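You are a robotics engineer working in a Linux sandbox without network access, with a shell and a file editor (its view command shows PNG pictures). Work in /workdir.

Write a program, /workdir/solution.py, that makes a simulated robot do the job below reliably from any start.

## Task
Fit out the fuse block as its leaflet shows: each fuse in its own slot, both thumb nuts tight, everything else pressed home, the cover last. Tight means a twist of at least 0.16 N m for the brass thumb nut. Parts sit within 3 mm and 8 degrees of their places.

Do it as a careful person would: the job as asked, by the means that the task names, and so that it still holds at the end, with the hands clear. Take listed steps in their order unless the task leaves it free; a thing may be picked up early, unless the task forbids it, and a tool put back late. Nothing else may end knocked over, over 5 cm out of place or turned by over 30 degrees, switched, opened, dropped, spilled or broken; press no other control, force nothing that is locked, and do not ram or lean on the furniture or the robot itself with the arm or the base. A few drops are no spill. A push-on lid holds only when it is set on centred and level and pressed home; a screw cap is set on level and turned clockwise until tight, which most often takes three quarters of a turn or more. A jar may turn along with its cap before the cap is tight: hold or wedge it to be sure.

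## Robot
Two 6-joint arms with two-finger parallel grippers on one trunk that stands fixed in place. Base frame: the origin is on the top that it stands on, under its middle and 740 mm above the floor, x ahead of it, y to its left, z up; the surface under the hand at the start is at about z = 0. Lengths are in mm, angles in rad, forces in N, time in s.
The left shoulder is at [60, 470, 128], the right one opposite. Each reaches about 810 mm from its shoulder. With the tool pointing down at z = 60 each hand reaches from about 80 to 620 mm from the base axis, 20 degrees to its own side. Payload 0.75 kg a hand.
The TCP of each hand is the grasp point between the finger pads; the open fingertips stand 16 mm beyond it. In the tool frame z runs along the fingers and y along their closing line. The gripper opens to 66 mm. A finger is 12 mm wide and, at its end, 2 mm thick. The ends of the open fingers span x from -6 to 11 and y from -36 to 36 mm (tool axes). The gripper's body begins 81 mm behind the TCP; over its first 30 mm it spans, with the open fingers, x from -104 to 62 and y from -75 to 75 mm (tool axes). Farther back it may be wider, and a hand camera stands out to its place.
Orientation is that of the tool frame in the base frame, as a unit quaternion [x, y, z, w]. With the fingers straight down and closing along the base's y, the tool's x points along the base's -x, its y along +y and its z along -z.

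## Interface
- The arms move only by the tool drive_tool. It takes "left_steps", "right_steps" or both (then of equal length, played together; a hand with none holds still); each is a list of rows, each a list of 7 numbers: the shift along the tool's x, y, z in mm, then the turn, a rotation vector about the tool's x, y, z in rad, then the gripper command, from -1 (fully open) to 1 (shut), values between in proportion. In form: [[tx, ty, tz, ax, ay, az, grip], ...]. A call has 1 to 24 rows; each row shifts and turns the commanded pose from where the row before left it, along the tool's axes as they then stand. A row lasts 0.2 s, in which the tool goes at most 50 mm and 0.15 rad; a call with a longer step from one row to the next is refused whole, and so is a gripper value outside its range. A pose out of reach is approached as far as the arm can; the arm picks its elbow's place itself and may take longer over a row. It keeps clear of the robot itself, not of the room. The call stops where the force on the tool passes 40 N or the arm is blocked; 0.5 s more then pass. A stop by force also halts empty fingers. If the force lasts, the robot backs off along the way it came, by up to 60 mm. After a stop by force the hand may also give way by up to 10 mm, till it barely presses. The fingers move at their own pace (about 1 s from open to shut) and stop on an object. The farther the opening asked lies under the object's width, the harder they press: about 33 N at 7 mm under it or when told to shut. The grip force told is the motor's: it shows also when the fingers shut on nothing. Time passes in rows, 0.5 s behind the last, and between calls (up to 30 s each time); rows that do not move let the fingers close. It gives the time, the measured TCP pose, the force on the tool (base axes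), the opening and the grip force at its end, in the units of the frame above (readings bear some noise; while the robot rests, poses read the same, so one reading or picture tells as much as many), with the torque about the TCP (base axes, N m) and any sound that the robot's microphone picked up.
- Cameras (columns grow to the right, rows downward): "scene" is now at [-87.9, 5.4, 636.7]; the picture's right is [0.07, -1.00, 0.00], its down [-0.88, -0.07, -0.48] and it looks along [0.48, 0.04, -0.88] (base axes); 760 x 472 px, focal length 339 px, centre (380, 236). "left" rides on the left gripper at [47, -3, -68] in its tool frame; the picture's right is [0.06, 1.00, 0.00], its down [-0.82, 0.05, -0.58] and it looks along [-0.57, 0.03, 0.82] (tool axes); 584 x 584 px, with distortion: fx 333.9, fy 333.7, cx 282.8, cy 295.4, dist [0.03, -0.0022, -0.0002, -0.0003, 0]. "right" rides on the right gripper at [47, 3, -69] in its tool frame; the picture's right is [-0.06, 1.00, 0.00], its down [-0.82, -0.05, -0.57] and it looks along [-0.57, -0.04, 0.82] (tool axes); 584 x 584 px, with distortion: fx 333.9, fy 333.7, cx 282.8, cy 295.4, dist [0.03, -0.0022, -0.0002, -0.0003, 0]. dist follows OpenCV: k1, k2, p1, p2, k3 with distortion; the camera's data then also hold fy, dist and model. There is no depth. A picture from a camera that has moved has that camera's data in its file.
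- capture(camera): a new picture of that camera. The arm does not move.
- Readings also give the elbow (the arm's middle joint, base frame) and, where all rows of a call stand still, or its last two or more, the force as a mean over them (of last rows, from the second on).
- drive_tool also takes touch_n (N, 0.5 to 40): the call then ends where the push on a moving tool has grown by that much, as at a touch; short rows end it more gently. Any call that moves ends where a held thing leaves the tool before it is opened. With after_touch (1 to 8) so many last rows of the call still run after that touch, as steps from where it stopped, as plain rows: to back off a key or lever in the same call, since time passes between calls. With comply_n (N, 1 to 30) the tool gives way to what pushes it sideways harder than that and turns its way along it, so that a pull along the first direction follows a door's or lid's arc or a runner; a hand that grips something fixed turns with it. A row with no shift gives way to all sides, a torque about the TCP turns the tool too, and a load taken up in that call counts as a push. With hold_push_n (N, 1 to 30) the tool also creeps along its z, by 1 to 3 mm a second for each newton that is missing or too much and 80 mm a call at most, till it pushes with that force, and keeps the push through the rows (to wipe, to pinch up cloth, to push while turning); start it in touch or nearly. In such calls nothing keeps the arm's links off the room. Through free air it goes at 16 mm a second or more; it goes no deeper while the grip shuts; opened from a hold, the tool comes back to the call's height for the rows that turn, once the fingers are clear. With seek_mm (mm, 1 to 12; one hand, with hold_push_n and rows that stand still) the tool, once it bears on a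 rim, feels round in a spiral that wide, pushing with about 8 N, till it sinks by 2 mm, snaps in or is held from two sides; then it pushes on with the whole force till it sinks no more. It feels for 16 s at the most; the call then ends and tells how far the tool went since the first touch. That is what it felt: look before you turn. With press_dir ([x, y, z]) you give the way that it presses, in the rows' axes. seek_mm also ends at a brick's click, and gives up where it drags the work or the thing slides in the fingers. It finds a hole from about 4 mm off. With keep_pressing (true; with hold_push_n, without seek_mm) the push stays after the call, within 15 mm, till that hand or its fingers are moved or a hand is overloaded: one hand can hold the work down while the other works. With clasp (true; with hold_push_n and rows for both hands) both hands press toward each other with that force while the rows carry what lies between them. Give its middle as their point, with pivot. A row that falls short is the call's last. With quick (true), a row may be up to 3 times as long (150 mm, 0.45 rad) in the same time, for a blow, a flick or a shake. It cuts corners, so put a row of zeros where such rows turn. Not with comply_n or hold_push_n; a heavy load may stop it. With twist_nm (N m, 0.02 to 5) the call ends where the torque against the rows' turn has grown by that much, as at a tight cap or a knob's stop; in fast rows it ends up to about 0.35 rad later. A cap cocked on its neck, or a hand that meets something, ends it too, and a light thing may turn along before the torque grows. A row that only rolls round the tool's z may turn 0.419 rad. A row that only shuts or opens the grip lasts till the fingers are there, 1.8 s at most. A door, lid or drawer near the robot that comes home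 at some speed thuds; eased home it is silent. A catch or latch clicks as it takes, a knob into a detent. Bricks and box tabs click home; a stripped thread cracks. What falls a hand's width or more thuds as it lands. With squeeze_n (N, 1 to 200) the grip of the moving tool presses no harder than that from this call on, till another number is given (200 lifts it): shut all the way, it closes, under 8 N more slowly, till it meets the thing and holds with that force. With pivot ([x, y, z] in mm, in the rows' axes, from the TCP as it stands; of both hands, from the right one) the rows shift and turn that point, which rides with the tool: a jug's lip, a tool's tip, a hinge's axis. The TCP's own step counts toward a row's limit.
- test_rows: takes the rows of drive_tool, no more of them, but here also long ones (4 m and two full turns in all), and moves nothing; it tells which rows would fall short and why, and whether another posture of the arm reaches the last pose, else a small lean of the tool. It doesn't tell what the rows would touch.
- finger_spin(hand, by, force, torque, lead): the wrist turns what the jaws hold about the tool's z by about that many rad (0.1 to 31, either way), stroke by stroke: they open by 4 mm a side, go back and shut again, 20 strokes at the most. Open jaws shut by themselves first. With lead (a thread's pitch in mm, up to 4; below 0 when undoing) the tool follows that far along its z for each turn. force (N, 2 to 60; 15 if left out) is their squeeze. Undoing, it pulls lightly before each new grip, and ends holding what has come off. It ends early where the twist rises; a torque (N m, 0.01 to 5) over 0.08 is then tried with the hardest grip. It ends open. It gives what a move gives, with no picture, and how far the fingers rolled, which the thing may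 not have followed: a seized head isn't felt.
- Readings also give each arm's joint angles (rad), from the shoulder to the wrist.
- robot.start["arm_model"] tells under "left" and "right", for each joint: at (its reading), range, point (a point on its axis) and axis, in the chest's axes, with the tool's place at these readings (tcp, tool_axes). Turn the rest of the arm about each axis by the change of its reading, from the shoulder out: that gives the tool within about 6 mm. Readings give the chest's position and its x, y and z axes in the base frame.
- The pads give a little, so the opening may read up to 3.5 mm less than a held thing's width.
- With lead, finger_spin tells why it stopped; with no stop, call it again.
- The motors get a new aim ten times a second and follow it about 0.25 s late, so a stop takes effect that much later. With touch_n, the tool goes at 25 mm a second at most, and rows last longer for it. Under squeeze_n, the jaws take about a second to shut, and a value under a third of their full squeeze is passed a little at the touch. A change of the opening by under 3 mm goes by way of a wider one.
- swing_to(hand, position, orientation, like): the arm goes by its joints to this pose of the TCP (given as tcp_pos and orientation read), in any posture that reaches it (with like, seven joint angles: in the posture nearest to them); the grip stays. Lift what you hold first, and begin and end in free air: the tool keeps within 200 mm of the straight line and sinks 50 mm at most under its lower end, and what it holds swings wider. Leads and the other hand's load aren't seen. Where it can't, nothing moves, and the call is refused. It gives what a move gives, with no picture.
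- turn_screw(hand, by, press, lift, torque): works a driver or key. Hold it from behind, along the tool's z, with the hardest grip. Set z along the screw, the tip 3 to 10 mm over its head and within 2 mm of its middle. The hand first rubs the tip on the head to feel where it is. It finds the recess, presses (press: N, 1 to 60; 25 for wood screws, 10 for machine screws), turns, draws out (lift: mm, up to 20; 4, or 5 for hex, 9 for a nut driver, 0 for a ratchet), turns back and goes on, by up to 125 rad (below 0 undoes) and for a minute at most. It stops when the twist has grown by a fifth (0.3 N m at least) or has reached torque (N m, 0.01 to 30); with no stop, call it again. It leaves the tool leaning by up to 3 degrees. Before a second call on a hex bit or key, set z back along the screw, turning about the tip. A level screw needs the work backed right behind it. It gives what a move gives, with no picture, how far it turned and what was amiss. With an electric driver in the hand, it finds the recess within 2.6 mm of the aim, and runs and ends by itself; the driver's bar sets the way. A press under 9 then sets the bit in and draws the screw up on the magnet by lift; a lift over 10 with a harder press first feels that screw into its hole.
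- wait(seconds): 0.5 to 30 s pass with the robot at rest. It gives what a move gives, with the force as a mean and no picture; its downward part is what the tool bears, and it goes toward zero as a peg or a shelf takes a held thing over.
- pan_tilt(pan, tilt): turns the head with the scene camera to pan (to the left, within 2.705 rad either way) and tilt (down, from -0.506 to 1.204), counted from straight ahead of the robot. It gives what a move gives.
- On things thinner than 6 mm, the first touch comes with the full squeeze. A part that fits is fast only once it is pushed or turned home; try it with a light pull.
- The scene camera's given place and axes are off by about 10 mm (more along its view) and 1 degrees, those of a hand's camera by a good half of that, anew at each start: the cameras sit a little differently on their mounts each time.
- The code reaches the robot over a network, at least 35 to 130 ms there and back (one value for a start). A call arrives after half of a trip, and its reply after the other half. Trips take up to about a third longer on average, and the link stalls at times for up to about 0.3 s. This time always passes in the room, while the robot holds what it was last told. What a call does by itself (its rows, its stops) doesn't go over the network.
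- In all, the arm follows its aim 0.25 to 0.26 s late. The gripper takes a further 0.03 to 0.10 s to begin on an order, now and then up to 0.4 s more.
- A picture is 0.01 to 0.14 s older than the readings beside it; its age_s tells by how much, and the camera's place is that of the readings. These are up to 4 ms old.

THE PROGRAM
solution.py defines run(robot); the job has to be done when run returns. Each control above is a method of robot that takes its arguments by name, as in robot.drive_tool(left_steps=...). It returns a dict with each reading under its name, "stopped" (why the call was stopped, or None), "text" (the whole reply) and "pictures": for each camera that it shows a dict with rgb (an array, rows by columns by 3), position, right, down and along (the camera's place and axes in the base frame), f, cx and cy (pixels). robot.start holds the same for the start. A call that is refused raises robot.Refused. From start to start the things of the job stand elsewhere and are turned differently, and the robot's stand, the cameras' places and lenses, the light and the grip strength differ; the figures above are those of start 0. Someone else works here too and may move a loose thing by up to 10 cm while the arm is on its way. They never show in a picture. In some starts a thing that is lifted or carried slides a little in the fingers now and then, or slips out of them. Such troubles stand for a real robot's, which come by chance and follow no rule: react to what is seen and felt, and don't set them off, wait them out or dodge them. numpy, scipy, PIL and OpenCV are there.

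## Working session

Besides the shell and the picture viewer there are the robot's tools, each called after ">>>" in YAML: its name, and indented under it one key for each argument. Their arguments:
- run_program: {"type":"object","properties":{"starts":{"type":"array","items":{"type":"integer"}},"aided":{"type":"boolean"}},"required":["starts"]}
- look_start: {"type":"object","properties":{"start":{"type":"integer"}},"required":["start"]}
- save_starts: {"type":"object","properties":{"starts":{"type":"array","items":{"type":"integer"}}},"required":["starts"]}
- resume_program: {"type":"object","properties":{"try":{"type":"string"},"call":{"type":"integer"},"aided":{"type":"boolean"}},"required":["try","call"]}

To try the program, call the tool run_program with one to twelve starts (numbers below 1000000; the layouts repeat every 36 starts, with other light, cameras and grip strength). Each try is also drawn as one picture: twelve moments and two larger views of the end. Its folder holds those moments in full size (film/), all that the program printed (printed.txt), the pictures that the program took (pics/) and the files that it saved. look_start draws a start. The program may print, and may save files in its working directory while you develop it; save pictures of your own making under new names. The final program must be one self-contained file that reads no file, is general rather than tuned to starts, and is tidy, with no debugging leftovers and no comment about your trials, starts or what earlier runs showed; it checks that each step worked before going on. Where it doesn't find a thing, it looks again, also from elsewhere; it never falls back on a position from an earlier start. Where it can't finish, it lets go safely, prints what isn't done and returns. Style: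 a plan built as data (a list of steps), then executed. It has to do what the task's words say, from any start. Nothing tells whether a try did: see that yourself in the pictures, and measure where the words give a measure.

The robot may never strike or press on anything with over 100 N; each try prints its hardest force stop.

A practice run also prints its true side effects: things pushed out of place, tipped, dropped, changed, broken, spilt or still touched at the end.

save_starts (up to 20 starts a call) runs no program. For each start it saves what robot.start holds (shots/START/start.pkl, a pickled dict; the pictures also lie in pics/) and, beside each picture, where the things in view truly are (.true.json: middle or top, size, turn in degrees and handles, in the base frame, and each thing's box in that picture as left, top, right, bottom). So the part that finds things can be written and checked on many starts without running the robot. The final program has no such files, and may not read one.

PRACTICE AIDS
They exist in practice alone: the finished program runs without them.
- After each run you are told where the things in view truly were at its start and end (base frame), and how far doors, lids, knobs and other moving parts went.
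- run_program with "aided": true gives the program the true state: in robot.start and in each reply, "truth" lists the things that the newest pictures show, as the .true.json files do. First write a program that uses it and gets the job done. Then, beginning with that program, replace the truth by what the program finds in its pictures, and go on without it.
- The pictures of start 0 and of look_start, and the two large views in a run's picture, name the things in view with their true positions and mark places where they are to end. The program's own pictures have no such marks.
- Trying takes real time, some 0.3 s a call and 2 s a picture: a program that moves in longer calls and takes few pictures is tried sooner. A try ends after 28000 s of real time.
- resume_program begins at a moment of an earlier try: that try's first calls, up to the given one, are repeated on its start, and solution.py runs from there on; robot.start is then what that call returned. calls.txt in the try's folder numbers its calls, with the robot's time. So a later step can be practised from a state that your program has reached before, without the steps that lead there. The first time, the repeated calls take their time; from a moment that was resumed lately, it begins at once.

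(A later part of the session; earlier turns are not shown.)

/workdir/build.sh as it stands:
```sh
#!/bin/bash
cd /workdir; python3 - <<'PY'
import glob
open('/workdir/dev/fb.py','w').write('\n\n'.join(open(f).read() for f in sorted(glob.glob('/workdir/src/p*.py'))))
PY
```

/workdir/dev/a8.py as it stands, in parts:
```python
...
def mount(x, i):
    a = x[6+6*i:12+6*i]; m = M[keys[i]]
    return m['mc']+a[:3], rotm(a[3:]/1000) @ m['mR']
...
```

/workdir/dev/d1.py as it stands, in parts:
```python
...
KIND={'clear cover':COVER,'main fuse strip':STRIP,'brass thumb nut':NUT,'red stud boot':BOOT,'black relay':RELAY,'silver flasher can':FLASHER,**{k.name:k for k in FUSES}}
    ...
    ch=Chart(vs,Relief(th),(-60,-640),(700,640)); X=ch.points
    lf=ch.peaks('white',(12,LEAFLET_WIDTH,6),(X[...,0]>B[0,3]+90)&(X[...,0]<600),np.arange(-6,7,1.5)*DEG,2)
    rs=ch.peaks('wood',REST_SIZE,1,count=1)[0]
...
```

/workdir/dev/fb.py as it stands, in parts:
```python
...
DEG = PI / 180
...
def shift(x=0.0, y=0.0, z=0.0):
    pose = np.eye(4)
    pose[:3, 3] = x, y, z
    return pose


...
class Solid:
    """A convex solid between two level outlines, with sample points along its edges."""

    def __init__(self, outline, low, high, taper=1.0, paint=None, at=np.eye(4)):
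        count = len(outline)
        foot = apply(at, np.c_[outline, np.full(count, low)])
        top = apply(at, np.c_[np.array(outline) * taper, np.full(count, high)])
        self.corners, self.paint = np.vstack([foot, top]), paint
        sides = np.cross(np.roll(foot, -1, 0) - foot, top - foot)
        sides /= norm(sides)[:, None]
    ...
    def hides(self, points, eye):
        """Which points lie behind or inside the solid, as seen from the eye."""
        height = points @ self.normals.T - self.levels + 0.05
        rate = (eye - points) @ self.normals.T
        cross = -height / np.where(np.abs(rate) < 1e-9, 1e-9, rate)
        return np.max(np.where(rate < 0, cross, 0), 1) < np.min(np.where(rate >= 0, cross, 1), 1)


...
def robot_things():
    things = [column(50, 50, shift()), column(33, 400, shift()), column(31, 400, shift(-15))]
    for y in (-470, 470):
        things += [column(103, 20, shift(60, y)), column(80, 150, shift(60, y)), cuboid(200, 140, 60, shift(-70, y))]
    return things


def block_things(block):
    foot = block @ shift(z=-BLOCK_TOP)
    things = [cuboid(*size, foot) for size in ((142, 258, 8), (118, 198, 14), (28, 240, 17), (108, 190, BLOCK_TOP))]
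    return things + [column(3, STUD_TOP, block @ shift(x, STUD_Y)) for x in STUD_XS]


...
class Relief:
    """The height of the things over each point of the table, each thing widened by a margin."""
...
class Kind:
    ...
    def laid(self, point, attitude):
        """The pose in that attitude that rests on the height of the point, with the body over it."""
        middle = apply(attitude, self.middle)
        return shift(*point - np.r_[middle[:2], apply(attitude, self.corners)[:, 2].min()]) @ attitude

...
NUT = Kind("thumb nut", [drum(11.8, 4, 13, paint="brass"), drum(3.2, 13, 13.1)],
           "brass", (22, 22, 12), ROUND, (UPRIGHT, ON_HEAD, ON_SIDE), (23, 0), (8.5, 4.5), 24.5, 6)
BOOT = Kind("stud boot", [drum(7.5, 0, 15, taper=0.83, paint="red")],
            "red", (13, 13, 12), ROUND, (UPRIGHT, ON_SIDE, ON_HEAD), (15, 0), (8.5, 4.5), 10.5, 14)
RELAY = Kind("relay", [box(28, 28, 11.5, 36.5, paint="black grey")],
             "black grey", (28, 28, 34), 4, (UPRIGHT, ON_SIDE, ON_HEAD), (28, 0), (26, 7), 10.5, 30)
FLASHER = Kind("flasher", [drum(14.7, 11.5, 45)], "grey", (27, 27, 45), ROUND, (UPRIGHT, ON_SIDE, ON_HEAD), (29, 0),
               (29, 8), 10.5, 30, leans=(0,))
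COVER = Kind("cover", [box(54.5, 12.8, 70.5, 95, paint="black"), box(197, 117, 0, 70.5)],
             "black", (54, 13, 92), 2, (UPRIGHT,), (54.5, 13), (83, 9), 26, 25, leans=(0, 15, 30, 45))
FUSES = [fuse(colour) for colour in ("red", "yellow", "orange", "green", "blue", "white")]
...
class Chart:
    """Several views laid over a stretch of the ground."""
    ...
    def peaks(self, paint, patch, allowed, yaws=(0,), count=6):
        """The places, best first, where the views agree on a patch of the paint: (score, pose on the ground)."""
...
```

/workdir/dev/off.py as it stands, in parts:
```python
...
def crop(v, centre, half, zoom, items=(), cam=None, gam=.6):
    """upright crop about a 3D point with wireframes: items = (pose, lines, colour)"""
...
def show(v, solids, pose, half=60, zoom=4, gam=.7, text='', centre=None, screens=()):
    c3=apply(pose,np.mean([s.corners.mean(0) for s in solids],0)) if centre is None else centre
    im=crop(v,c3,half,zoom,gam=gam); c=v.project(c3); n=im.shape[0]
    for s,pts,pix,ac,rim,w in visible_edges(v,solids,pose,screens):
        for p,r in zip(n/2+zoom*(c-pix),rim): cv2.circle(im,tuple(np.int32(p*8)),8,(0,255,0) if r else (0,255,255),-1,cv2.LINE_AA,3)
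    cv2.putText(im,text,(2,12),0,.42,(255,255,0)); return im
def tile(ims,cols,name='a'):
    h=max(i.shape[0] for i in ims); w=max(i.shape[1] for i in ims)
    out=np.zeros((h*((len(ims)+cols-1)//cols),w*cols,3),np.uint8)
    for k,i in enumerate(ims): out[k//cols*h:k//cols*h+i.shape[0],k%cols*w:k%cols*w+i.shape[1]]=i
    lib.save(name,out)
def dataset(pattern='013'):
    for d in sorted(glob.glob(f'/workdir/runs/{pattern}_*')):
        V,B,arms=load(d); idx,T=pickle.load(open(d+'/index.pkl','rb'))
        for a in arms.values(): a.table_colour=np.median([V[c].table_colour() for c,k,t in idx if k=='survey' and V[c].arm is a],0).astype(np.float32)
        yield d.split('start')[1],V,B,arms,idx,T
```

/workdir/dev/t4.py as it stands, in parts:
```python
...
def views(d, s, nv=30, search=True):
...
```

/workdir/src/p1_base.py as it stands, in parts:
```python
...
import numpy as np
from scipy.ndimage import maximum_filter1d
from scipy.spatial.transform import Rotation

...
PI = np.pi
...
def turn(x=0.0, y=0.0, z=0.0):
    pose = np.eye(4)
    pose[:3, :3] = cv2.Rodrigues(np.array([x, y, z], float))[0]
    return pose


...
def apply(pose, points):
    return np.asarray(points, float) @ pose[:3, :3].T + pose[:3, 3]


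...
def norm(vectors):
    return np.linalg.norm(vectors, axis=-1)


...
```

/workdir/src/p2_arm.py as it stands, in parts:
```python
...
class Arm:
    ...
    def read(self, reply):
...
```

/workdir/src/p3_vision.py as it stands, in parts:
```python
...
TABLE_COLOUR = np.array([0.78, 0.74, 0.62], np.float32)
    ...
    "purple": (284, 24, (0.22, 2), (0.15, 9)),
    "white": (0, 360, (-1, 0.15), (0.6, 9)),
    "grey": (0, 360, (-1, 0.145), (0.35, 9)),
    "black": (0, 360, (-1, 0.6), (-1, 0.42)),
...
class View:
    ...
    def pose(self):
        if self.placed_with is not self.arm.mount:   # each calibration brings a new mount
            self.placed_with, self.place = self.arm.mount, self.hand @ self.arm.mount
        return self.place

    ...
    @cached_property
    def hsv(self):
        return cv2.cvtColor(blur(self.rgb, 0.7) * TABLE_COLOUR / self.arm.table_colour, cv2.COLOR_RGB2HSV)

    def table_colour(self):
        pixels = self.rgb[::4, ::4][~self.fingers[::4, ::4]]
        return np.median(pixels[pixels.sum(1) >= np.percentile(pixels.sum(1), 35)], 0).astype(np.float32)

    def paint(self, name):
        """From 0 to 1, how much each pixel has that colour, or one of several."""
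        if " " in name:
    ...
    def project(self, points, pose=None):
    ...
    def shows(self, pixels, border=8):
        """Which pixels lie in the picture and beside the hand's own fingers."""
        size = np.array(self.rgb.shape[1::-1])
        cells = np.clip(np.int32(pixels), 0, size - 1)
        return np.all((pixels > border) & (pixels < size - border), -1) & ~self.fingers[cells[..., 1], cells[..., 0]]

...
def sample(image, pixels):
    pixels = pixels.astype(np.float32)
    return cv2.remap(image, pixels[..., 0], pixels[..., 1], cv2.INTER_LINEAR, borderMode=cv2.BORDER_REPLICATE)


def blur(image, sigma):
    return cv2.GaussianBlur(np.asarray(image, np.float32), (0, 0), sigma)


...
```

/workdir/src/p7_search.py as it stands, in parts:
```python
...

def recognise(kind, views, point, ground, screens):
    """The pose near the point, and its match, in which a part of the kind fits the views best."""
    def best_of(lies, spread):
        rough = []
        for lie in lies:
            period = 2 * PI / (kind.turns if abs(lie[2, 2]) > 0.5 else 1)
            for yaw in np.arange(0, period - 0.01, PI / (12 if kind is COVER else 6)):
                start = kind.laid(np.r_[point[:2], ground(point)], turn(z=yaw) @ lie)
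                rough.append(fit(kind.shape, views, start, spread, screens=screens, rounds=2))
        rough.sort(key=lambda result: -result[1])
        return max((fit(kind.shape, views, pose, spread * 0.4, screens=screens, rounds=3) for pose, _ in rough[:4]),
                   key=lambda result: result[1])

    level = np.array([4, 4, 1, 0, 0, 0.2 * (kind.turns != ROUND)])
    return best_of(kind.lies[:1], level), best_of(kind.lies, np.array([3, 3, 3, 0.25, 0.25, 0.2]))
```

View /workdir/view/a.png

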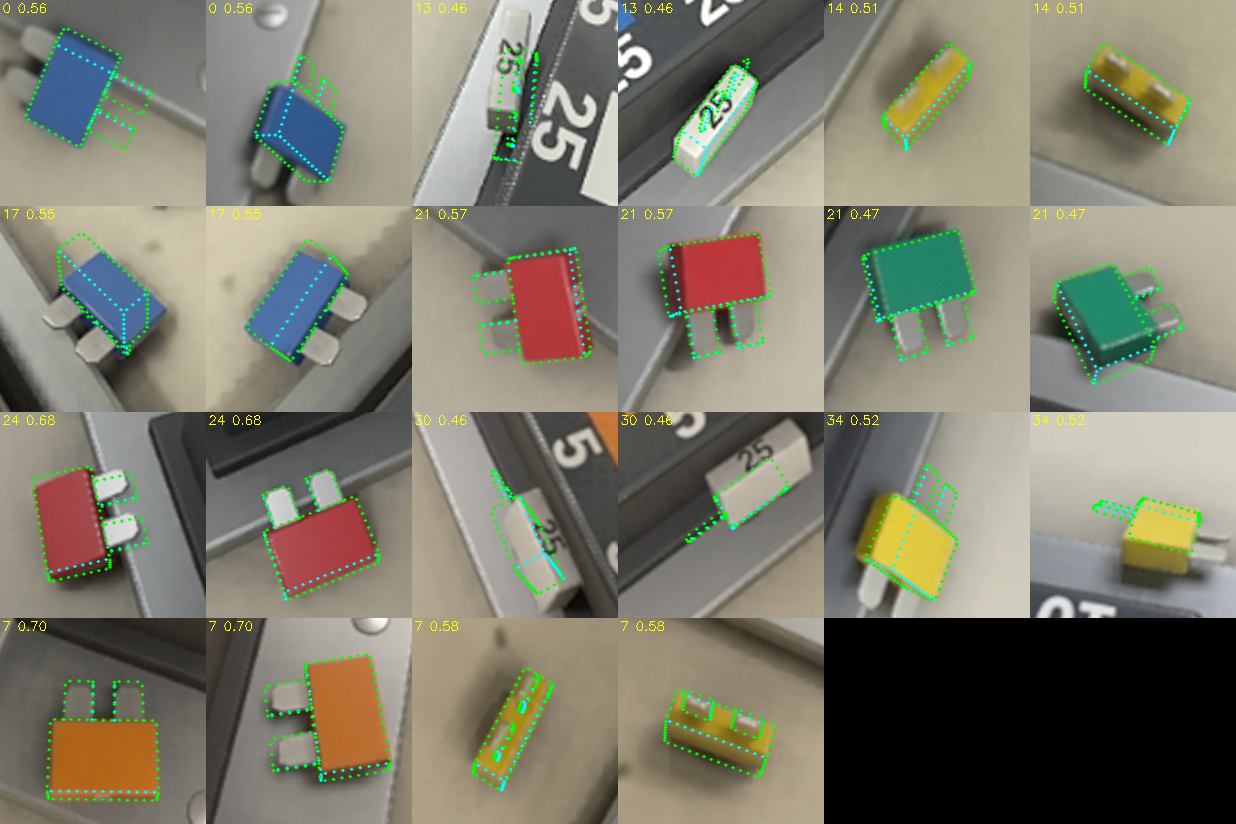

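```bash
cd /workdir; cat > src/p4_shapes.py <<'E'
# ---------------------------------------------------------------- shapes and their fit to pictures

class Solid:
    """A convex solid between two level outlines, with sample points along its edges."""

    def __init__(self, outline, low, high, taper=1.0, paint=None, at=np.eye(4)):
        count = len(outline)
        foot = apply(at, np.c_[outline, np.full(count, low)])
        top = apply(at, np.c_[np.array(outline) * taper, np.full(count, high)])
        self.corners, self.paint = np.vstack([foot, top]), paint
        sides = np.cross(np.roll(foot, -1, 0) - foot, top - foot)
        sides /= norm(sides)[:, None]
        up = at[:3, 2]
        self.normals = np.vstack([sides, up, -up])
        self.levels = np.max(self.corners @ self.normals.T, 0)
        samples = []
        for i in range(count):
            after = (i + 1) % count
            for start, end, face, soft in ((foot[i], foot[after], -up, 0), (top[i], top[after], up, 0),
                                           (foot[i], top[i], sides[i - 1], count > 4)):
                length = norm(end - start)
                pieces = int(np.clip(length / 2.2 + 0.5, 0, 4 if soft else 12))
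                for share in (np.arange(pieces) + 0.5) / max(pieces, 1):
                    samples.append([*(start + share * (end - start)), *(end - start) / length, *sides[i], *face, soft,
                                    min(length / pieces, 4)])
        self.points, self.tangents, self.face_a, self.face_b, rest = np.split(np.float32(samples), [3, 6, 9, 12], 1)
        self.sharp, self.lengths = rest[:, 0] == 0, rest[:, 1]

    def hides(self, points, eye):
        """Which points lie behind or inside the solid, as seen from the eye."""
        height = points @ self.normals.T - self.levels + 0.05
        rate = (eye - points) @ self.normals.T
        cross = -height / np.where(np.abs(rate) < 1e-9, 1e-9, rate)
        return np.max(np.where(rate < 0, cross, 0), -1) < np.min(np.where(rate >= 0, cross, 1), -1)


def box(length, width, low, high, **options):
    return Solid(np.array([[1, 1], [-1, 1], [-1, -1], [1, -1]]) * [length / 2, width / 2], low, high, **options)


def drum(radius, low, high, **options):
    angles = np.linspace(0, 2 * PI, max(12, int(2 * radius)), endpoint=False)
    return Solid(radius * np.c_[np.cos(angles), np.sin(angles)], low, high, **options)


def apply_each(poses, points):
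    return np.einsum("nij,nj->ni", poses[:, :3, :3], points) + poses[:, :3, 3]


def visible_edges(view, solids, poses, screens):
    """For each solid, the edge points that the view shows of each pose.

    Gives the solid and for each point: its pose's number, its pixel, the pixel's step for a mm outward, whether it
    lies on the outline, and the length of edge for which it stands.
    """
    eye = view.pose[:3, 3]
    eyes = np.einsum("nji,nj->ni", poses[:, :3, :3], eye - poses[:, :3, 3])
    for solid in solids:
        front_a, front_b = (eyes @ face.T > np.sum(solid.points * face, 1) for face in (solid.face_a, solid.face_b))
        which, point = np.nonzero((front_a ^ front_b) | (front_a & solid.sharp))
        if solid is not solids[0]:
            free = ~solids[0].hides(solid.points[point], eyes[which])
            which, point = which[free], point[free]
        points, rays = solid.points[point], eyes[which] - solid.points[point]
        across = np.cross(solid.tangents[point], rays) / norm(rays)[:, None]
        foreshortening = norm(across) + 1e-6
        across *= (np.sign(np.sum(across * (solid.face_a + solid.face_b)[point], 1)) / foreshortening)[:, None]
        placed = apply_each(poses[which], points)
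        pixels = view.project(placed)
        shown = view.shows(pixels)
        for screen in screens:
            shown &= ~screen.hides(placed, eye)
        yield (solid, which, pixels, view.project(apply_each(poses[which], points + across)) - pixels,
               (front_a ^ front_b)[which, point], solid.lengths[point] * foreshortening * shown)


def likeness(views, solids, poses, reach, screens):
    """For each pose, the length of edge that the views bear out within the reach, and the length that they show."""
    borne, shown = np.zeros(len(poses)), np.zeros(len(poses))
    for view in views:
        for solid, which, pixels, outward, rim, length in visible_edges(view, solids, poses, screens):
            step = outward * np.maximum(reach, 0.8 / (norm(outward) + 1e-6))[:, None]
            contrast = norm(sample(view.tones, pixels - step) - sample(view.tones, pixels + step))
            alike = contrast / (contrast + 0.12 + 0.1 * reach)
            if solid.paint:
                inside, outside = (sample(view.paint(solid.paint), pixels + side * step) for side in (-1, 1))
                alike = np.where(rim, 0.5 * alike + 0.8 * (inside - outside), (0.3 + 0.7 * alike) * np.minimum(inside, outside))
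            length = np.where(rim, length, 0.5 * length)
            borne += np.bincount(which, alike * length, len(poses))
            shown += np.bincount(which, length, len(poses))
    return borne, shown


def fit(solids, views, starts, spread, axes=np.eye(4), screens=(), ground=None, effort=500):
    """Moves a shape from its starting poses, by about the spread along and about the axes, to where it fits the views.

    The better starts are kept and searched round ever more finely. Gives the best pose and its match, which is
    about 0.6 for clear edges and under 0.3 for none.
    """
    random = np.random.default_rng(0)
    poses, spread = np.array(starts).reshape(-1, 4, 4), np.array(spread, float)
    middle, corners = solids[0].corners.mean(0), np.vstack([solid.corners for solid in solids])
    blur_mm = max(spread[:3].max(), 0.5 * norm(corners - middle).max() * spread[3:].max())
    for stage, fineness in enumerate(np.geomspace(1, 0.1 / max(blur_mm, 0.5), 10)):
        brood = max(4, effort // len(poses))
        steps = random.normal(size=(len(poses), brood, 6)) * spread * fineness * (np.arange(brood) > 0)[:, None]
        steps = (steps.reshape(-1, 2, 3) @ axes[:3, :3].T).reshape(-1, 6)
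        tried = np.repeat(poses, brood, 0)
        centres = tried[:, :3, :3] @ middle + tried[:, :3, 3] + steps[:, :3]
        tried[:, :3, :3] = Rotation.from_rotvec(steps[:, 3:]).as_matrix() @ tried[:, :3, :3]
        tried[:, :3, 3] = centres - tried[:, :3, :3] @ middle
        borne, shown = likeness(views, solids, tried, np.clip(0.8 * blur_mm * fineness, 0.3, 0.7 * blur_mm + 0.3), screens)
        scores = borne - 0.25 * shown
        if ground:
            points = solids[0].points[::3].tolist() + corners.tolist()
            placed = np.swapaxes(tried[:, :3, :3] @ np.transpose(points), 1, 2) + tried[:, None, :3, 3]
            scores -= 3 * np.maximum(np.abs(np.min(placed[..., 2] - ground(placed), 1)) - 2, 0)
        best = np.arange(len(poses)) * brood + scores.reshape(-1, brood).argmax(1)
        best = best[np.argsort(-scores[best])][:max(1, int(len(poses) * (0.45 if len(poses) > 20 else 0.65)))]
        poses, effort = tried[best], max(120, int(effort * 0.8))
    return poses[0], borne[best[0]] / (shown[best[0]] + 10)
E
python3 - <<'E'
s=open('/workdir/src/p3_vision.py').read()
s=s.replace('''    pixels = pixels.astype(np.float32)
    return cv2.remap(image, pixels[..., 0], pixels[..., 1], cv2.INTER_LINEAR, borderMode=cv2.BORDER_REPLICATE)
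''','''    """The image's values at an array of pixels."""
    count = pixels.size // 2
    table = np.zeros((count // 512 + 1, 512, 2), np.float32)
    table.reshape(-1, 2)[:count] = pixels.reshape(-1, 2)
    values = cv2.remap(image, table, None, cv2.INTER_LINEAR, borderMode=cv2.BORDER_REPLICATE)
    return values.reshape(-1, *image.shape[2:])[:count].reshape(pixels.shape[:-1] + image.shape[2:])
''')
open('/workdir/src/p3_vision.py','w').write(s)
s=open('/workdir/src/p1_base.py').read()
s=s.replace("    return np.linalg.norm(vectors, axis=-1)","    return np.sqrt(np.einsum(\"...i,...i\", vectors, vectors))").replace("from scipy.ndimage import maximum_filter1d\n","")
open('/workdir/src/p1_base.py','w').write(s)
s=open('/workdir/src/p7_search.py').read()
a=s.index('def recognise')
s=s[:a]+'''def recognise(kind, views, point, ground, screens):
    """The pose near the point, and its match, in which a part of the kind fits the views best."""
    random = np.random.default_rng(0)

    def starts(lies, count, scatter, tilt):
        for i in range(count):
            spot = point + random.normal(size=3) * scatter
            attitude = turn(*random.normal(size=2) * tilt * (i % 3 > 0)) @ turn(z=2 * PI * i / count) @ lies[i % len(lies)]
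            yield kind.laid(np.r_[spot[:2], ground(spot)], attitude)

    level = fit(kind.shape, views, list(starts(kind.lies[:1], 40, 2, 0)), [2.5, 2.5, 1, 0, 0, 0.1], screens=screens, ground=ground)
    free = fit(kind.shape, views, list(starts(kind.lies[:1] + kind.lies, 600, 3, 0.35)), [2, 2, 2, 0.2, 0.2, 0.2], screens=screens, ground=ground, effort=4000)
    return level, free
'''
open('/workdir/src/p7_search.py','w').write(s)
s=open('/workdir/dev/off.py').read()
s=s.replace('''    for s,pts,pix,ac,rim,w in visible_edges(v,solids,pose,screens):
        for p,r in zip(n/2+zoom*(c-pix),rim):''','''    for s,wh,pix,ac,rim,w in visible_edges(v,solids,pose[None],screens):
        for p,r in zip(n/2+zoom*(c-pix[w>0]),rim[w>0]):''')
open('/workdir/dev/off.py','w').write(s)
E
./build.sh; cd dev; python3 d2.py odd
```

```text
0 blue fuse 0 0.79  level 0.49 free 0.61 up [-1.    0.03 -0.02] low -0.5 1.9s
13 white fuse 4 0.27  level 0.31 free 0.47 up [-0.46  0.11 -0.88] low 1.1 1.9s
14 yellow fuse 0 0.37  level 0.34 free 0.54 up [ 0.01 -0.04 -1.  ] low 1.2 2.0s
17 blue fuse 0 0.80  level 0.52 free 0.62 up [ 0.84  0.17 -0.52] low -1.4 2.0s
21 red fuse 0 0.82  level 0.48 free 0.71 up [-0.75 -0.46  0.48] low -0.6 1.9s
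21 green fuse 0 0.82  level 0.49 free 0.62 up [ 0.62 -0.75  0.23] low 0.6 1.9s
24 red fuse 0 0.83  level 0.62 free 0.74 up [-0.9   0.05 -0.44] low -0.1 2.0s
30 white fuse 2 0.43  level 0.27 free 0.53 up [-0.15  0.   -0.99] low -0.3 2.0s
34 yellow fuse 0 0.75  level 0.46 free 0.62 up [ 0.02 -1.   -0.01] low 0.9 2.0s
7 orange fuse 0 0.85  level 0.68 free 0.68 up [-0.35  0.94  0.  ] low 1.1 1.9s
7 yellow fuse 0 0.44  level 0.29 free 0.61 up [ 0.03 -0.04 -1.  ] low 1.7 1.9s
```

View /workdir/view/a.png

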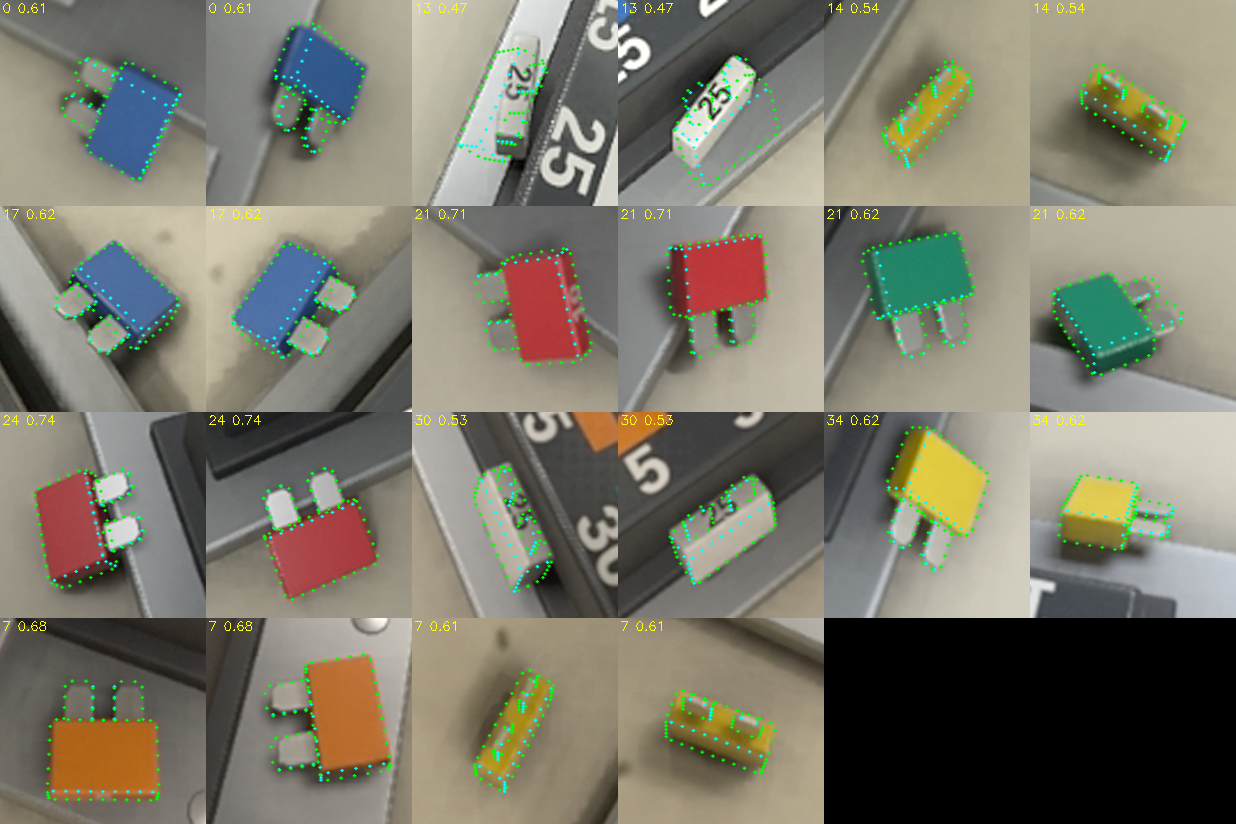

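```bash
cd /workdir/dev; cat > d3.py <<'E'
from d1 import *
ims=[]
for s,V,B,arms,idx,T in dataset():
    for t in T:
        if t['name']!='white fuse': continue
        vs=[V[c] for c,kk,u in idx if kk=='close' and u==t]
        for v in vs:
            im=blur(v.rgb,.7)*TABLE_COLOUR/v.arm.table_colour
            w=(im[...,0]-im[...,2])/im.max(-1)
            col=cv2.applyColorMap(np.uint8(np.clip((w+0.05)/0.3,0,1)*255),cv2.COLORMAP_TURBO)[...,::-1]
            a=crop(v,t['centre'],60,1.1,gam=1); rgb=v.rgb; v.rgb=np.ascontiguousarray(col); b=crop(v,t['centre'],60,1.1,gam=1); v.rgb=rgb
            cv2.putText(a,s,(2,12),0,.45,(255,0,0)); ims.append(np.vstack([a,b]))
ims.append(np.ascontiguousarray(cv2.applyColorMap(np.uint8(np.tile(np.linspace(0,255,264)[:,None],(1,40))),cv2.COLORMAP_TURBO)[...,::-1]))
tile(ims,10)
E
python3 d3.py
```

```text
(no output)
```

View /workdir/view/a.png

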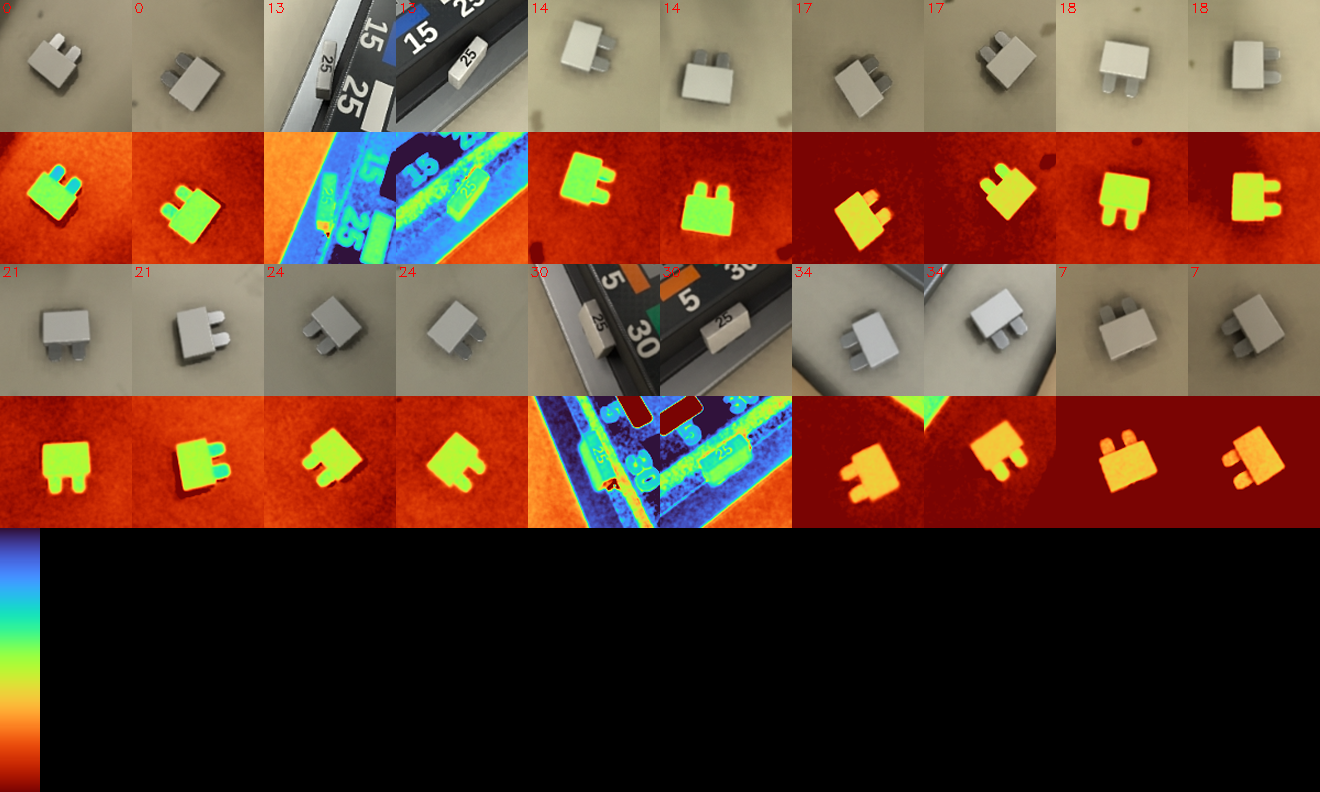

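```bash
cd /workdir; python3 - <<'E'
s=open('/workdir/src/p3_vision.py').read()
s=s.replace('''    def hsv(self):
        return cv2.cvtColor(blur(self.rgb, 0.7) * TABLE_COLOUR / self.arm.table_colour, cv2.COLOR_RGB2HSV)
''','''    def hsv(self):
        """The picture's colours under a light in which the table has its usual colour."""
        def lit(image, table):
            return cv2.cvtColor(np.float32(image * TABLE_COLOUR / table), cv2.COLOR_RGB2HSV)

        image = blur(self.rgb, 0.7)
        bare = cv2.inRange(lit(image[::4, ::4], self.arm.table_colour), (30, 0.15, 0.4), (65, 0.34, 1.2)) > 0
        return lit(image, np.median(image[::4, ::4][bare], 0) if bare.mean() > 0.06 else self.arm.table_colour)
''')
s=s.replace('''    "white": (0, 360, (-1, 0.15), (0.6, 9)),
''','''    "white": (45, 45, (0.045, 0.15), (0.55, 9)),
    "paper": (0, 360, (-1, 0.15), (0.6, 9)),
''')
open('/workdir/src/p3_vision.py','w').write(s)
E
./build.sh; cd dev; sed -i "s/ch.peaks('white',(12/ch.peaks('paper',(12/" d1.py; python3 d2.py odd; python3 d1.py
```

```text
0 blue fuse 0 0.80  level 0.51 free 0.59 up [-0.99 -0.03 -0.13] low -0.5 2.0s
13 white fuse 0 0.25  level 0.26 free 0.48 up [-0.41  0.74 -0.53] low -0.8 2.0s
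14 yellow fuse 0 0.39  level 0.33 free 0.55 up [ 0.03 -0.04 -1.  ] low 0.5 2.0s
17 blue fuse 0 0.80  level 0.52 free 0.62 up [ 0.84  0.17 -0.52] low -1.4 1.9s
21 red fuse 0 0.82  level 0.49 free 0.71 up [-0.74 -0.46  0.5 ] low -0.7 1.9s
21 green fuse 0 0.82  level 0.49 free 0.62 up [ 0.6  -0.76  0.26] low 0.1 1.9s
24 red fuse 0 0.83  level 0.62 free 0.73 up [-0.84  0.05 -0.54] low -0.3 2.0s
30 white fuse 0 0.45  level 0.25 free 0.55 up [-0.14 -0.02 -0.99] low 0.9 1.9s
34 yellow fuse 0 0.75  level 0.46 free 0.62 up [ 0.01 -1.    0.  ] low 0.4 2.0s
7 orange fuse 0 0.85  level 0.68 free 0.68 up [-0.34  0.94  0.  ] low 1.1 1.9s
7 yellow fuse 0 0.44  level 0.29 free 0.61 up [ 0.04 -0.04 -1.  ] low 1.3 2.0s
0 leaflet [0.35 0.13] [-96.   3.] 0 rest 0.57 [-6. -1.]
   cover: 0.64 0.57 0.57* 0.56 | strip: 0.84* | nut: 0.86* 0.74* 0.42 | boot: 0.83* 0.73* 0.32 | relay: 0.64 0.61* 0.60* 0.49 | can: 0.77* 0.49 | red: 0.90 0.81 0.65* | yellow: 0.82* 0.60 | orange: 0.82* 0.33 | green: 0.50* | blue: 0.81* | white: 0.67* 0.37 5
13 leaflet [0.46 0.21] [-90.  -2.] 2 rest 0.6 [-4. -1.]
   cover: 0.70 0.70 0.68* 0.57 | strip: 0.61* | nut: 0.84* 0.69* 0.28 | boot: 0.70 0.69* 0.60* 0.05* | relay: 0.60* 0.57 0.49 0.43 0.41 0.40* | can: 0.63* 0.54 | red: 0.88 0.84 0.72* | yellow: 0.47 0.47 0.42* 0.06 | orange: 0.79* 0.25 | green: 0.66* | blue: 0.85* | white: 0.43 0.38 0.36 0.32 0.31 0.31 MISS 5
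14 leaflet [0.44 0.19] [-80.   3.] -2 rest 0.47 [ 8. -1.]
   cover: 0.73* 0.58 | strip: 0.73* | nut: 0.76* 0.61* 0.30 | boot: 0.59 0.57* 0.55* 0.08* | relay: 0.67 0.57* 0.55 0.50* 0.41 | can: 0.84* 0.41 | red: 0.74* 0.65 | yellow: 0.50 0.41* 0.39 | orange: 0.85* 0.23 | green: 0.88* | blue: 0.83* | white: 0.83* 0.37 5
17 leaflet [0.43 0.16] [-96.   1.] 0 rest 0.64 [-8.  5.]
   cover: 0.73* 0.65 | strip: 0.62* | nut: 0.67* 0.63* 0.44 | boot: 0.68* 0.64* 0.53 | relay: 0.81 0.68 0.63* 0.45* 0.43 | can: 0.79* 0.48 | red: 0.74* 0.73 | yellow: 0.80* 0.40 | orange: 0.38* 0.27 | green: 0.76* | blue: 0.68* | white: 0.75* 0.60 5
18 leaflet [0.5  0.22] [-91.  -3.] 2 rest 0.46 [-2. -3.]
   cover: 0.69* 0.53 | strip: 0.79* | nut: 0.81* 0.60* 0.19 | boot: 0.81* 0.57* 0.45 | relay: 0.78 0.61* 0.59* 0.56 | can: 0.87* 0.49 | red: 0.85 0.84 0.75* | yellow: 0.57 0.50 0.30* | orange: 0.31 0.29* 0.23 | green: 0.89* | blue: 0.83* | white: 0.77* 0.38 5
21 leaflet [0.35 0.19] [-92.   0.] -3 rest 0.49 [ 2. -3.]
   cover: 0.69* 0.53 | strip: 0.69* | nut: 0.76* 0.75* 0.36 | boot: 0.74* 0.72* 0.70 | relay: 0.70 0.58* 0.57 0.54 0.51* 0.40 | can: 0.80* 0.43 | red: 0.88 0.83 0.75* | yellow: 0.74* 0.46 | orange: 0.82* 0.17 | green: 0.77* | blue: 0.78* | white: 0.71* 0.41 5
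24 leaflet [0.47 0.2 ] [-90.  -3.] 2 rest 0.63 [0. 3.]
   cover: 0.84* 0.58 | strip: 0.80* | nut: 0.84* 0.82* 0.55 | boot: 0.81 0.77* 0.70* | relay: 0.66 0.65* 0.63 0.58* 0.55 | can: 0.71* 0.69 | red: 0.89 0.88 0.81* 0.05 | yellow: 0.88* 0.57 | orange: 0.34 0.30* 0.24 | green: 0.74* | blue: 0.73* | white: 0.79* 0.55 5
30 leaflet [0.53 0.22] [-88.  -1.] 0 rest 0.63 [2. 1.]
   cover: 0.73* 0.59 | strip: 0.73* | nut: 0.76* 0.72* 0.25 | boot: 0.85* 0.76 0.74* | relay: 0.63* 0.59 0.55* 0.47 | can: 0.57* 0.55 | red: 0.86 0.86 0.76* | yellow: 0.58 0.55 0.53* 0.09 | orange: 0.74* 0.25 | green: 0.63* | blue: 0.75* | white: 0.67 0.40 0.39 0.36 0.35 0.33 MISS 5
34 leaflet [0.39 0.2 ] [-96.  -2.] 2 rest 0.55 [-6. -1.]
   cover: 0.72 0.68 0.57* 0.55 | strip: 0.82* | nut: 0.70* 0.63* 0.37 | boot: 0.82* 0.68* 0.35 | relay: 0.56* 0.55* 0.53 | can: 0.64* 0.46 | red: 0.87 0.84 0.42* | yellow: 0.68* 0.51 | orange: 0.79* 0.27 | green: 0.85* | blue: 0.49* | white: 0.83* 0.50 5
7 leaflet [0.48 0.2 ] [-90.   1.] -2 rest 0.67 [0. 1.]
   cover: 0.71* 0.68 | strip: 0.78* | nut: 0.75* 0.69* 0.30 | boot: 0.69* 0.65 0.62* | relay: 0.72 0.63* 0.52 0.48 0.44 0.40 MISS | can: 0.85* 0.48 | red: 0.85 0.82 0.68* 0.05 | yellow: 0.58 0.54 0.52* | orange: 0.76* 0.25 | green: 0.74* | blue: 0.60* | white: 0.84* 0.67 5
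```

View /workdir/view/a.png

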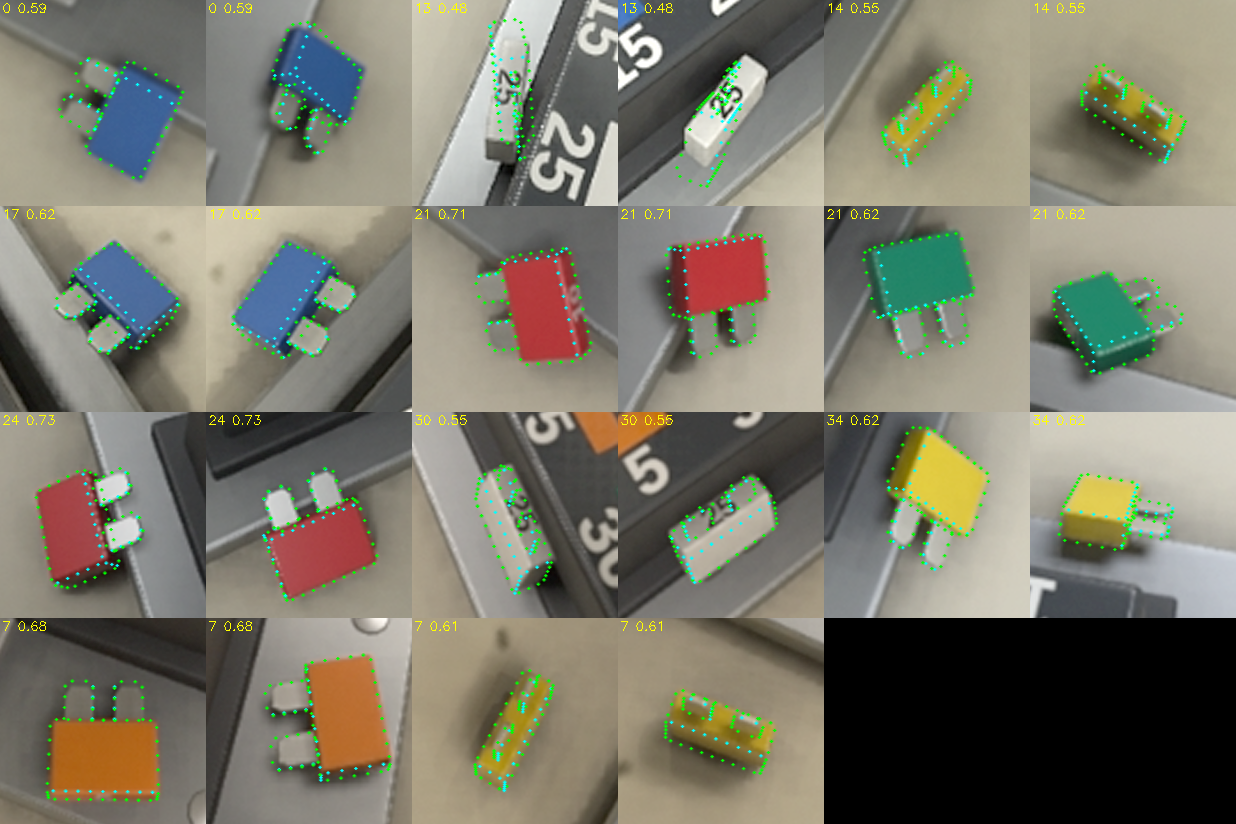

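```bash
cd /workdir/dev; cat > d4.py <<'E'
from d1 import *
ims=[]
for s,V,B,arms,idx,T in dataset():
    if s not in ('13','30'): continue
    for a in arms.values(): a.chain.shoulder=a.chain.shoulder+[0,0,2]; a.mount=a.mount.copy()
    B=shift(z=2)@B
    ground=Relief(robot_things()+block_things(B)); screens=[box(108,190,-32,0,at=B)]
    t=[t for t in T if t['name']=='white fuse'][0]; k=KIND[t['name']]
    vs=[V[c] for c,kk,u in idx if kk=='close' and u==t]
    st=[shift(t['centre'][0]+dx,t['centre'][1]+dy,8)@turn(z=(t['yaw']+90)*DEG) for dx in range(-8,9,2) for dy in range(-6,7,2)]
    p,m=fit(k.shape,vs,st,[2,2,1,.1,.1,.1],screens=screens)
    b,sh=likeness(vs,k.shape,p[None],.3,screens)
    print(s,m,b,sh,b-.25*sh,apply(inv(B),p[:3,3]),p[:3,2],[ground(q) for q in apply(p,k.corners)])
    ims+=[show(v,k.shape,p,45,3,text=f'{s} {m:.2f}',screens=screens) for v in vs]
    c=np.array(t['centre'][:2]); ch=Chart(vs,ground,c-100,c+100)
    pk=ch.peaks(k.paint,k.patch,ch.points[...,2]<15); print([(round(sc,2),apply(inv(B),q[:3,3]).round()) for sc,q in pk])
    _,(p,m)=recognise(k,vs,pk[0][1][:3,3],ground,screens)
    b,sh=likeness(vs,k.shape,p[None],.3,screens); print(m,b,sh,b-.25*sh,apply(inv(B),p[:3,3]))
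    for v in vs:
        rgb=v.rgb; v.rgb=cv2.cvtColor(np.uint8(v.paint('white')*255),cv2.COLOR_GRAY2RGB); ims.append(crop(v,apply(p,k.middle),45,3,gam=1)); v.rgb=rgb
tile(ims,4)
E
python3 d4.py
```

```text
13 0.5277572562427238 [78.82] [139.35] [43.98] [-60.8  -29.66 -33.26] [-0.08  0.04  1.  ] [np.int16(14), np.int16(8), np.int16(8), np.int16(8), np.int16(14), np.int16(8), np.int16(8), np.int16(8), np.int16(8), np.int16(8), np.int16(8), np.int16(8), np.int16(8), np.int16(8), np.int16(8), np.int16(8), np.int16(14), np.int16(8), np.int16(8), np.int16(8), np.int16(8), np.int16(8), np.int16(8), np.int16(8)]
[(np.float32(0.25), array([-64., -27., -32.])), (np.float32(0.14), array([-69.,  69., -32.])), (np.float32(0.09), array([-69.,  35., -32.])), (np.float32(0.08), array([-69.,  17., -32.])), (np.float32(0.08), array([-55.,   3., -26.])), (np.float32(0.05), array([-69.,  -9., -32.]))]
0.48282356818318667 [109.92] [217.66] [55.5] [-57.77 -34.57 -14.13]
30 0.5720805013302898 [94.79] [155.69] [55.87] [-62.77  22.27 -33.67] [ 0.15 -0.03  0.99] [np.int16(14), np.int16(14), np.int16(8), np.int16(8), np.int16(14), np.int16(14), np.int16(8), np.int16(8), np.int16(8), np.int16(8), np.int16(8), np.int16(8), np.int16(8), np.int16(8), np.int16(8), np.int16(8), np.int16(8), np.int16(8), np.int16(8), np.int16(8), np.int16(8), np.int16(8), np.int16(8), np.int16(8)]
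[(np.float32(0.45), array([-61.,  24., -32.])), (np.float32(0.1), array([-55.,  52., -26.])), (np.float32(0.09), array([-55., -16., -26.])), (np.float32(0.08), array([-119.,   48.,  -40.])), (np.float32(0.08), array([-55.,  74., -26.])), (np.float32(0.07), array([-15.,  96., -26.]))]
0.550667389138562 [129.35] [224.9] [73.13] [-58.94  22.1   -4.65]
```

View /workdir/view/a.png

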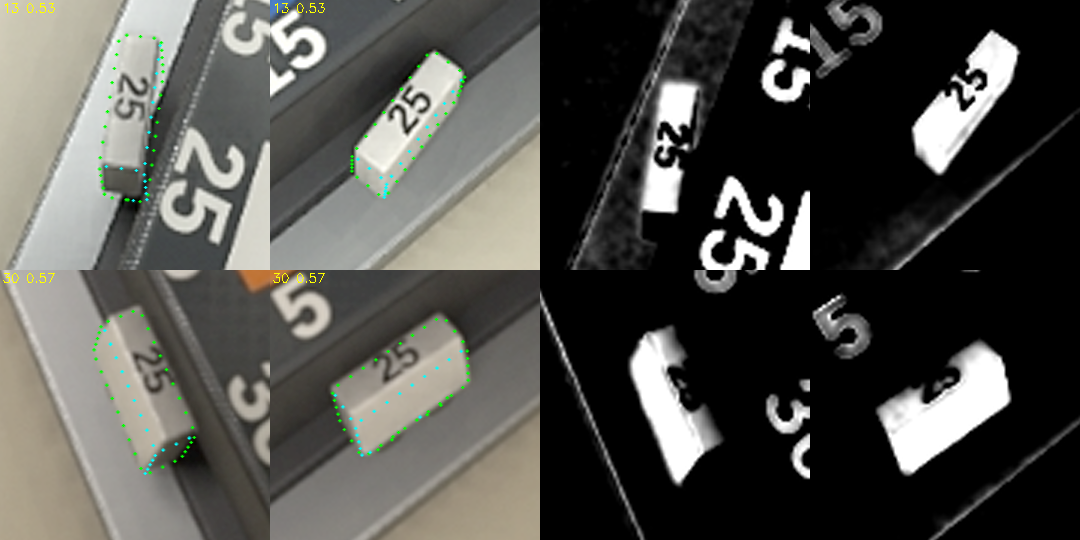

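```bash
cd /workdir; python3 - <<'E'
s=open('/workdir/src/p4_shapes.py').read()
s=s.replace("length = np.where(rim, length, 0.5 * length)","length = np.where(rim, length, 0.5 * length) * (1 if solid.paint else BW)")
s=s.replace("scores = borne - 0.25 * shown","scores = borne - BASE * shown")
s=s.replace("class Solid:","BW, BASE, SEED = 1, .25, 0\nclass Solid:").replace("default_rng(0)","default_rng(SEED)")
open('/workdir/src/p4_shapes.py','w').write(s)
E
./build.sh; cd dev; cat > d5.py <<'E'
from d1 import *
import fb
def cases(which):
  for s,V,B,arms,idx,T in dataset():
    for a in arms.values(): a.chain.shoulder=a.chain.shoulder+[0,0,2]; a.mount=a.mount.copy()
    B=shift(z=2)@B
    ground=Relief(robot_things()+block_things(B)); screens=[box(108,190,-32,0,at=B)]
    for t in T:
        if t['name'] not in KIND: continue
        odd=t['name'].endswith('fuse') and (abs(t['centre'][2]-3)>0.6 or t['tilt']!=90)
        if which=='odd' and not odd: continue
        vs=[V[c] for c,kk,u in idx if kk=='close' and u==t]
        if len(vs)==2: yield s,t,vs,ground,screens
        if which!='odd':
          for v in vs: v.paints.clear(); v.__dict__.pop('hsv',0); v.__dict__.pop('tones',0)
if __name__=='__main__':
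  C=[]
  for s,t,vs,ground,screens in cases('odd'):
    k=KIND[t['name']]; c=np.array(t['centre'][:2]); ch=Chart(vs,ground,c-100,c+100)
    pt=ch.peaks(k.paint,k.patch,ch.points[...,2]<15)[0][1][:3,3]
    if 'white' in t['name']:
        ref,m=fit(k.shape,vs,[shift(c[0]+dx,c[1]+dy,8)@turn(z=(t['yaw']+90)*DEG) for dx in range(-8,9,2) for dy in range(-6,7,2)],[2,2,1,.1,.1,.1],screens=screens)
    else: ref=recognise(k,vs,pt,ground,screens)[1][0]
    C.append((s,k,vs,pt,ground,screens,ref))
  for fb.BW,fb.BASE in ((.5,.25),(.5,.35),(.5,.45),(.3,.35),(.7,.42)):
    o=[]
    for s,k,vs,pt,ground,screens,ref in C:
        r=''
        for fb.SEED in (1,2):
            p,m=recognise(k,vs,pt,ground,screens)[1]
            ok=p[:3,2]@ref[:3,2]>0.95 and abs(p[:3,0]@ref[:3,0])>0.95 and norm(apply(p,k.middle)-apply(ref,k.middle))<2
            body=abs(p[:3,0]@ref[:3,0])>0.95 and norm(apply(p,k.middle)-apply(ref,k.middle))<3
            r+='+' if ok else 'b' if body else '-'
        o.append(f'{s}:{r}{m:.2f}')
    print(fb.BW,fb.BASE,*o,flush=True)
E
python3 d5.py
```

```text
0.5 0.25 0:++0.63 13:bb0.50 14:++0.54 17:++0.58 21:++0.74 21:++0.66 24:++0.74 30:bb0.56 34:++0.63 7:++0.70 7:++0.61
0.5 0.35 0:++0.61 13:bb0.49 14:++0.55 17:++0.58 21:++0.74 21:b+0.66 24:++0.74 30:bb0.56 34:+b0.62 7:++0.72 7:++0.61
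0.5 0.45 0:++0.64 13:++0.51 14:++0.55 17:-+0.58 21:++0.74 21:bb0.62 24:b+0.74 30:bb0.56 34:++0.63 7:++0.74 7:++0.61
0.3 0.35 0:++0.65 13:bb0.50 14:++0.53 17:bb0.60 21:++0.73 21:++0.67 24:++0.74 30:bb0.56 34:++0.62 7:++0.76 7:++0.61
0.7 0.42 0:++0.63 13:b+0.52 14:++0.55 17:++0.60 21:++0.72 21:++0.65 24:++0.73 30:bb0.56 34:++0.63 7:++0.72 7:++0.61
```

```bash
cd /workdir; python3 - <<'E'
s=open('/workdir/src/p4_shapes.py').read()
s=s.replace("else BW)","else 0.6)").replace("BASE * shown","0.27 * shown").replace("BW, BASE, SEED = 1, .25, 0\n","").replace("default_rng(SEED)","default_rng(0)")
open('/workdir/src/p4_shapes.py','w').write(s)
E
./build.sh; cd dev; cat > d6.py <<'E'
from d5 import *
import collections
half=int(sys.argv[1]); n=0
R=collections.defaultdict(list)
RIV={'red fuse':[BOOT],'red stud boot':[FUSES[0]],'yellow fuse':[NUT],'orange fuse':[NUT],'brass thumb nut':[FUSES[1]],'black relay':[FLASHER,FUSES[5]],'silver flasher can':[RELAY,FUSES[5]],'white fuse':[FLASHER,RELAY],'main fuse strip':[FUSES[2]],'clear cover':[RELAY]}
for s,t,vs,ground,screens in cases('all'):
    if (int(s)>15)!=half: continue
    if t['name'].endswith('fuse') and (abs(t['centre'][2]-3)>0.6 or t['tilt']!=90): continue
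    c=np.array(t['centre'][:2]); ch=Chart(vs,ground,c-60,c+60)
    for k in [KIND[t['name']]]+RIV.get(t['name'],[]):
        pk=[(sc,p) for sc,p in ch.peaks(k.paint,k.patch,ch.points[...,2]<15,np.arange(12)*PI/12 if k is COVER else (0,)) if norm(p[:2,3]-c)<20]
        key=(k.name,t['name'])
        if not pk: R[key].append('none'); continue
        t0=time.time()
        (p1,m1),(p2,m2)=recognise(k,vs,pk[0][1][:3,3],ground,screens)
        R[key].append('%.2f/%.2f/%.2f%s'%(pk[0][0],m1,m2,'' if abs(p1[:3,2]@p2[:3,2]-1)<.05 else '!')+('z%.0f'%(apply(p1,k.corners)[:,2].min()) if k is KIND[t['name']] else ''))
for k,v in sorted(R.items()): print(k,*v)
E
(python3 d6.py 0 > /tmp/o0 & python3 d6.py 1 > /tmp/o1; wait); cat /tmp/o0 /tmp/o1
```

```text
Still running in the background as job /tmp/bash_jobs.1000/6aab65caabd7 (pid 4979).
```

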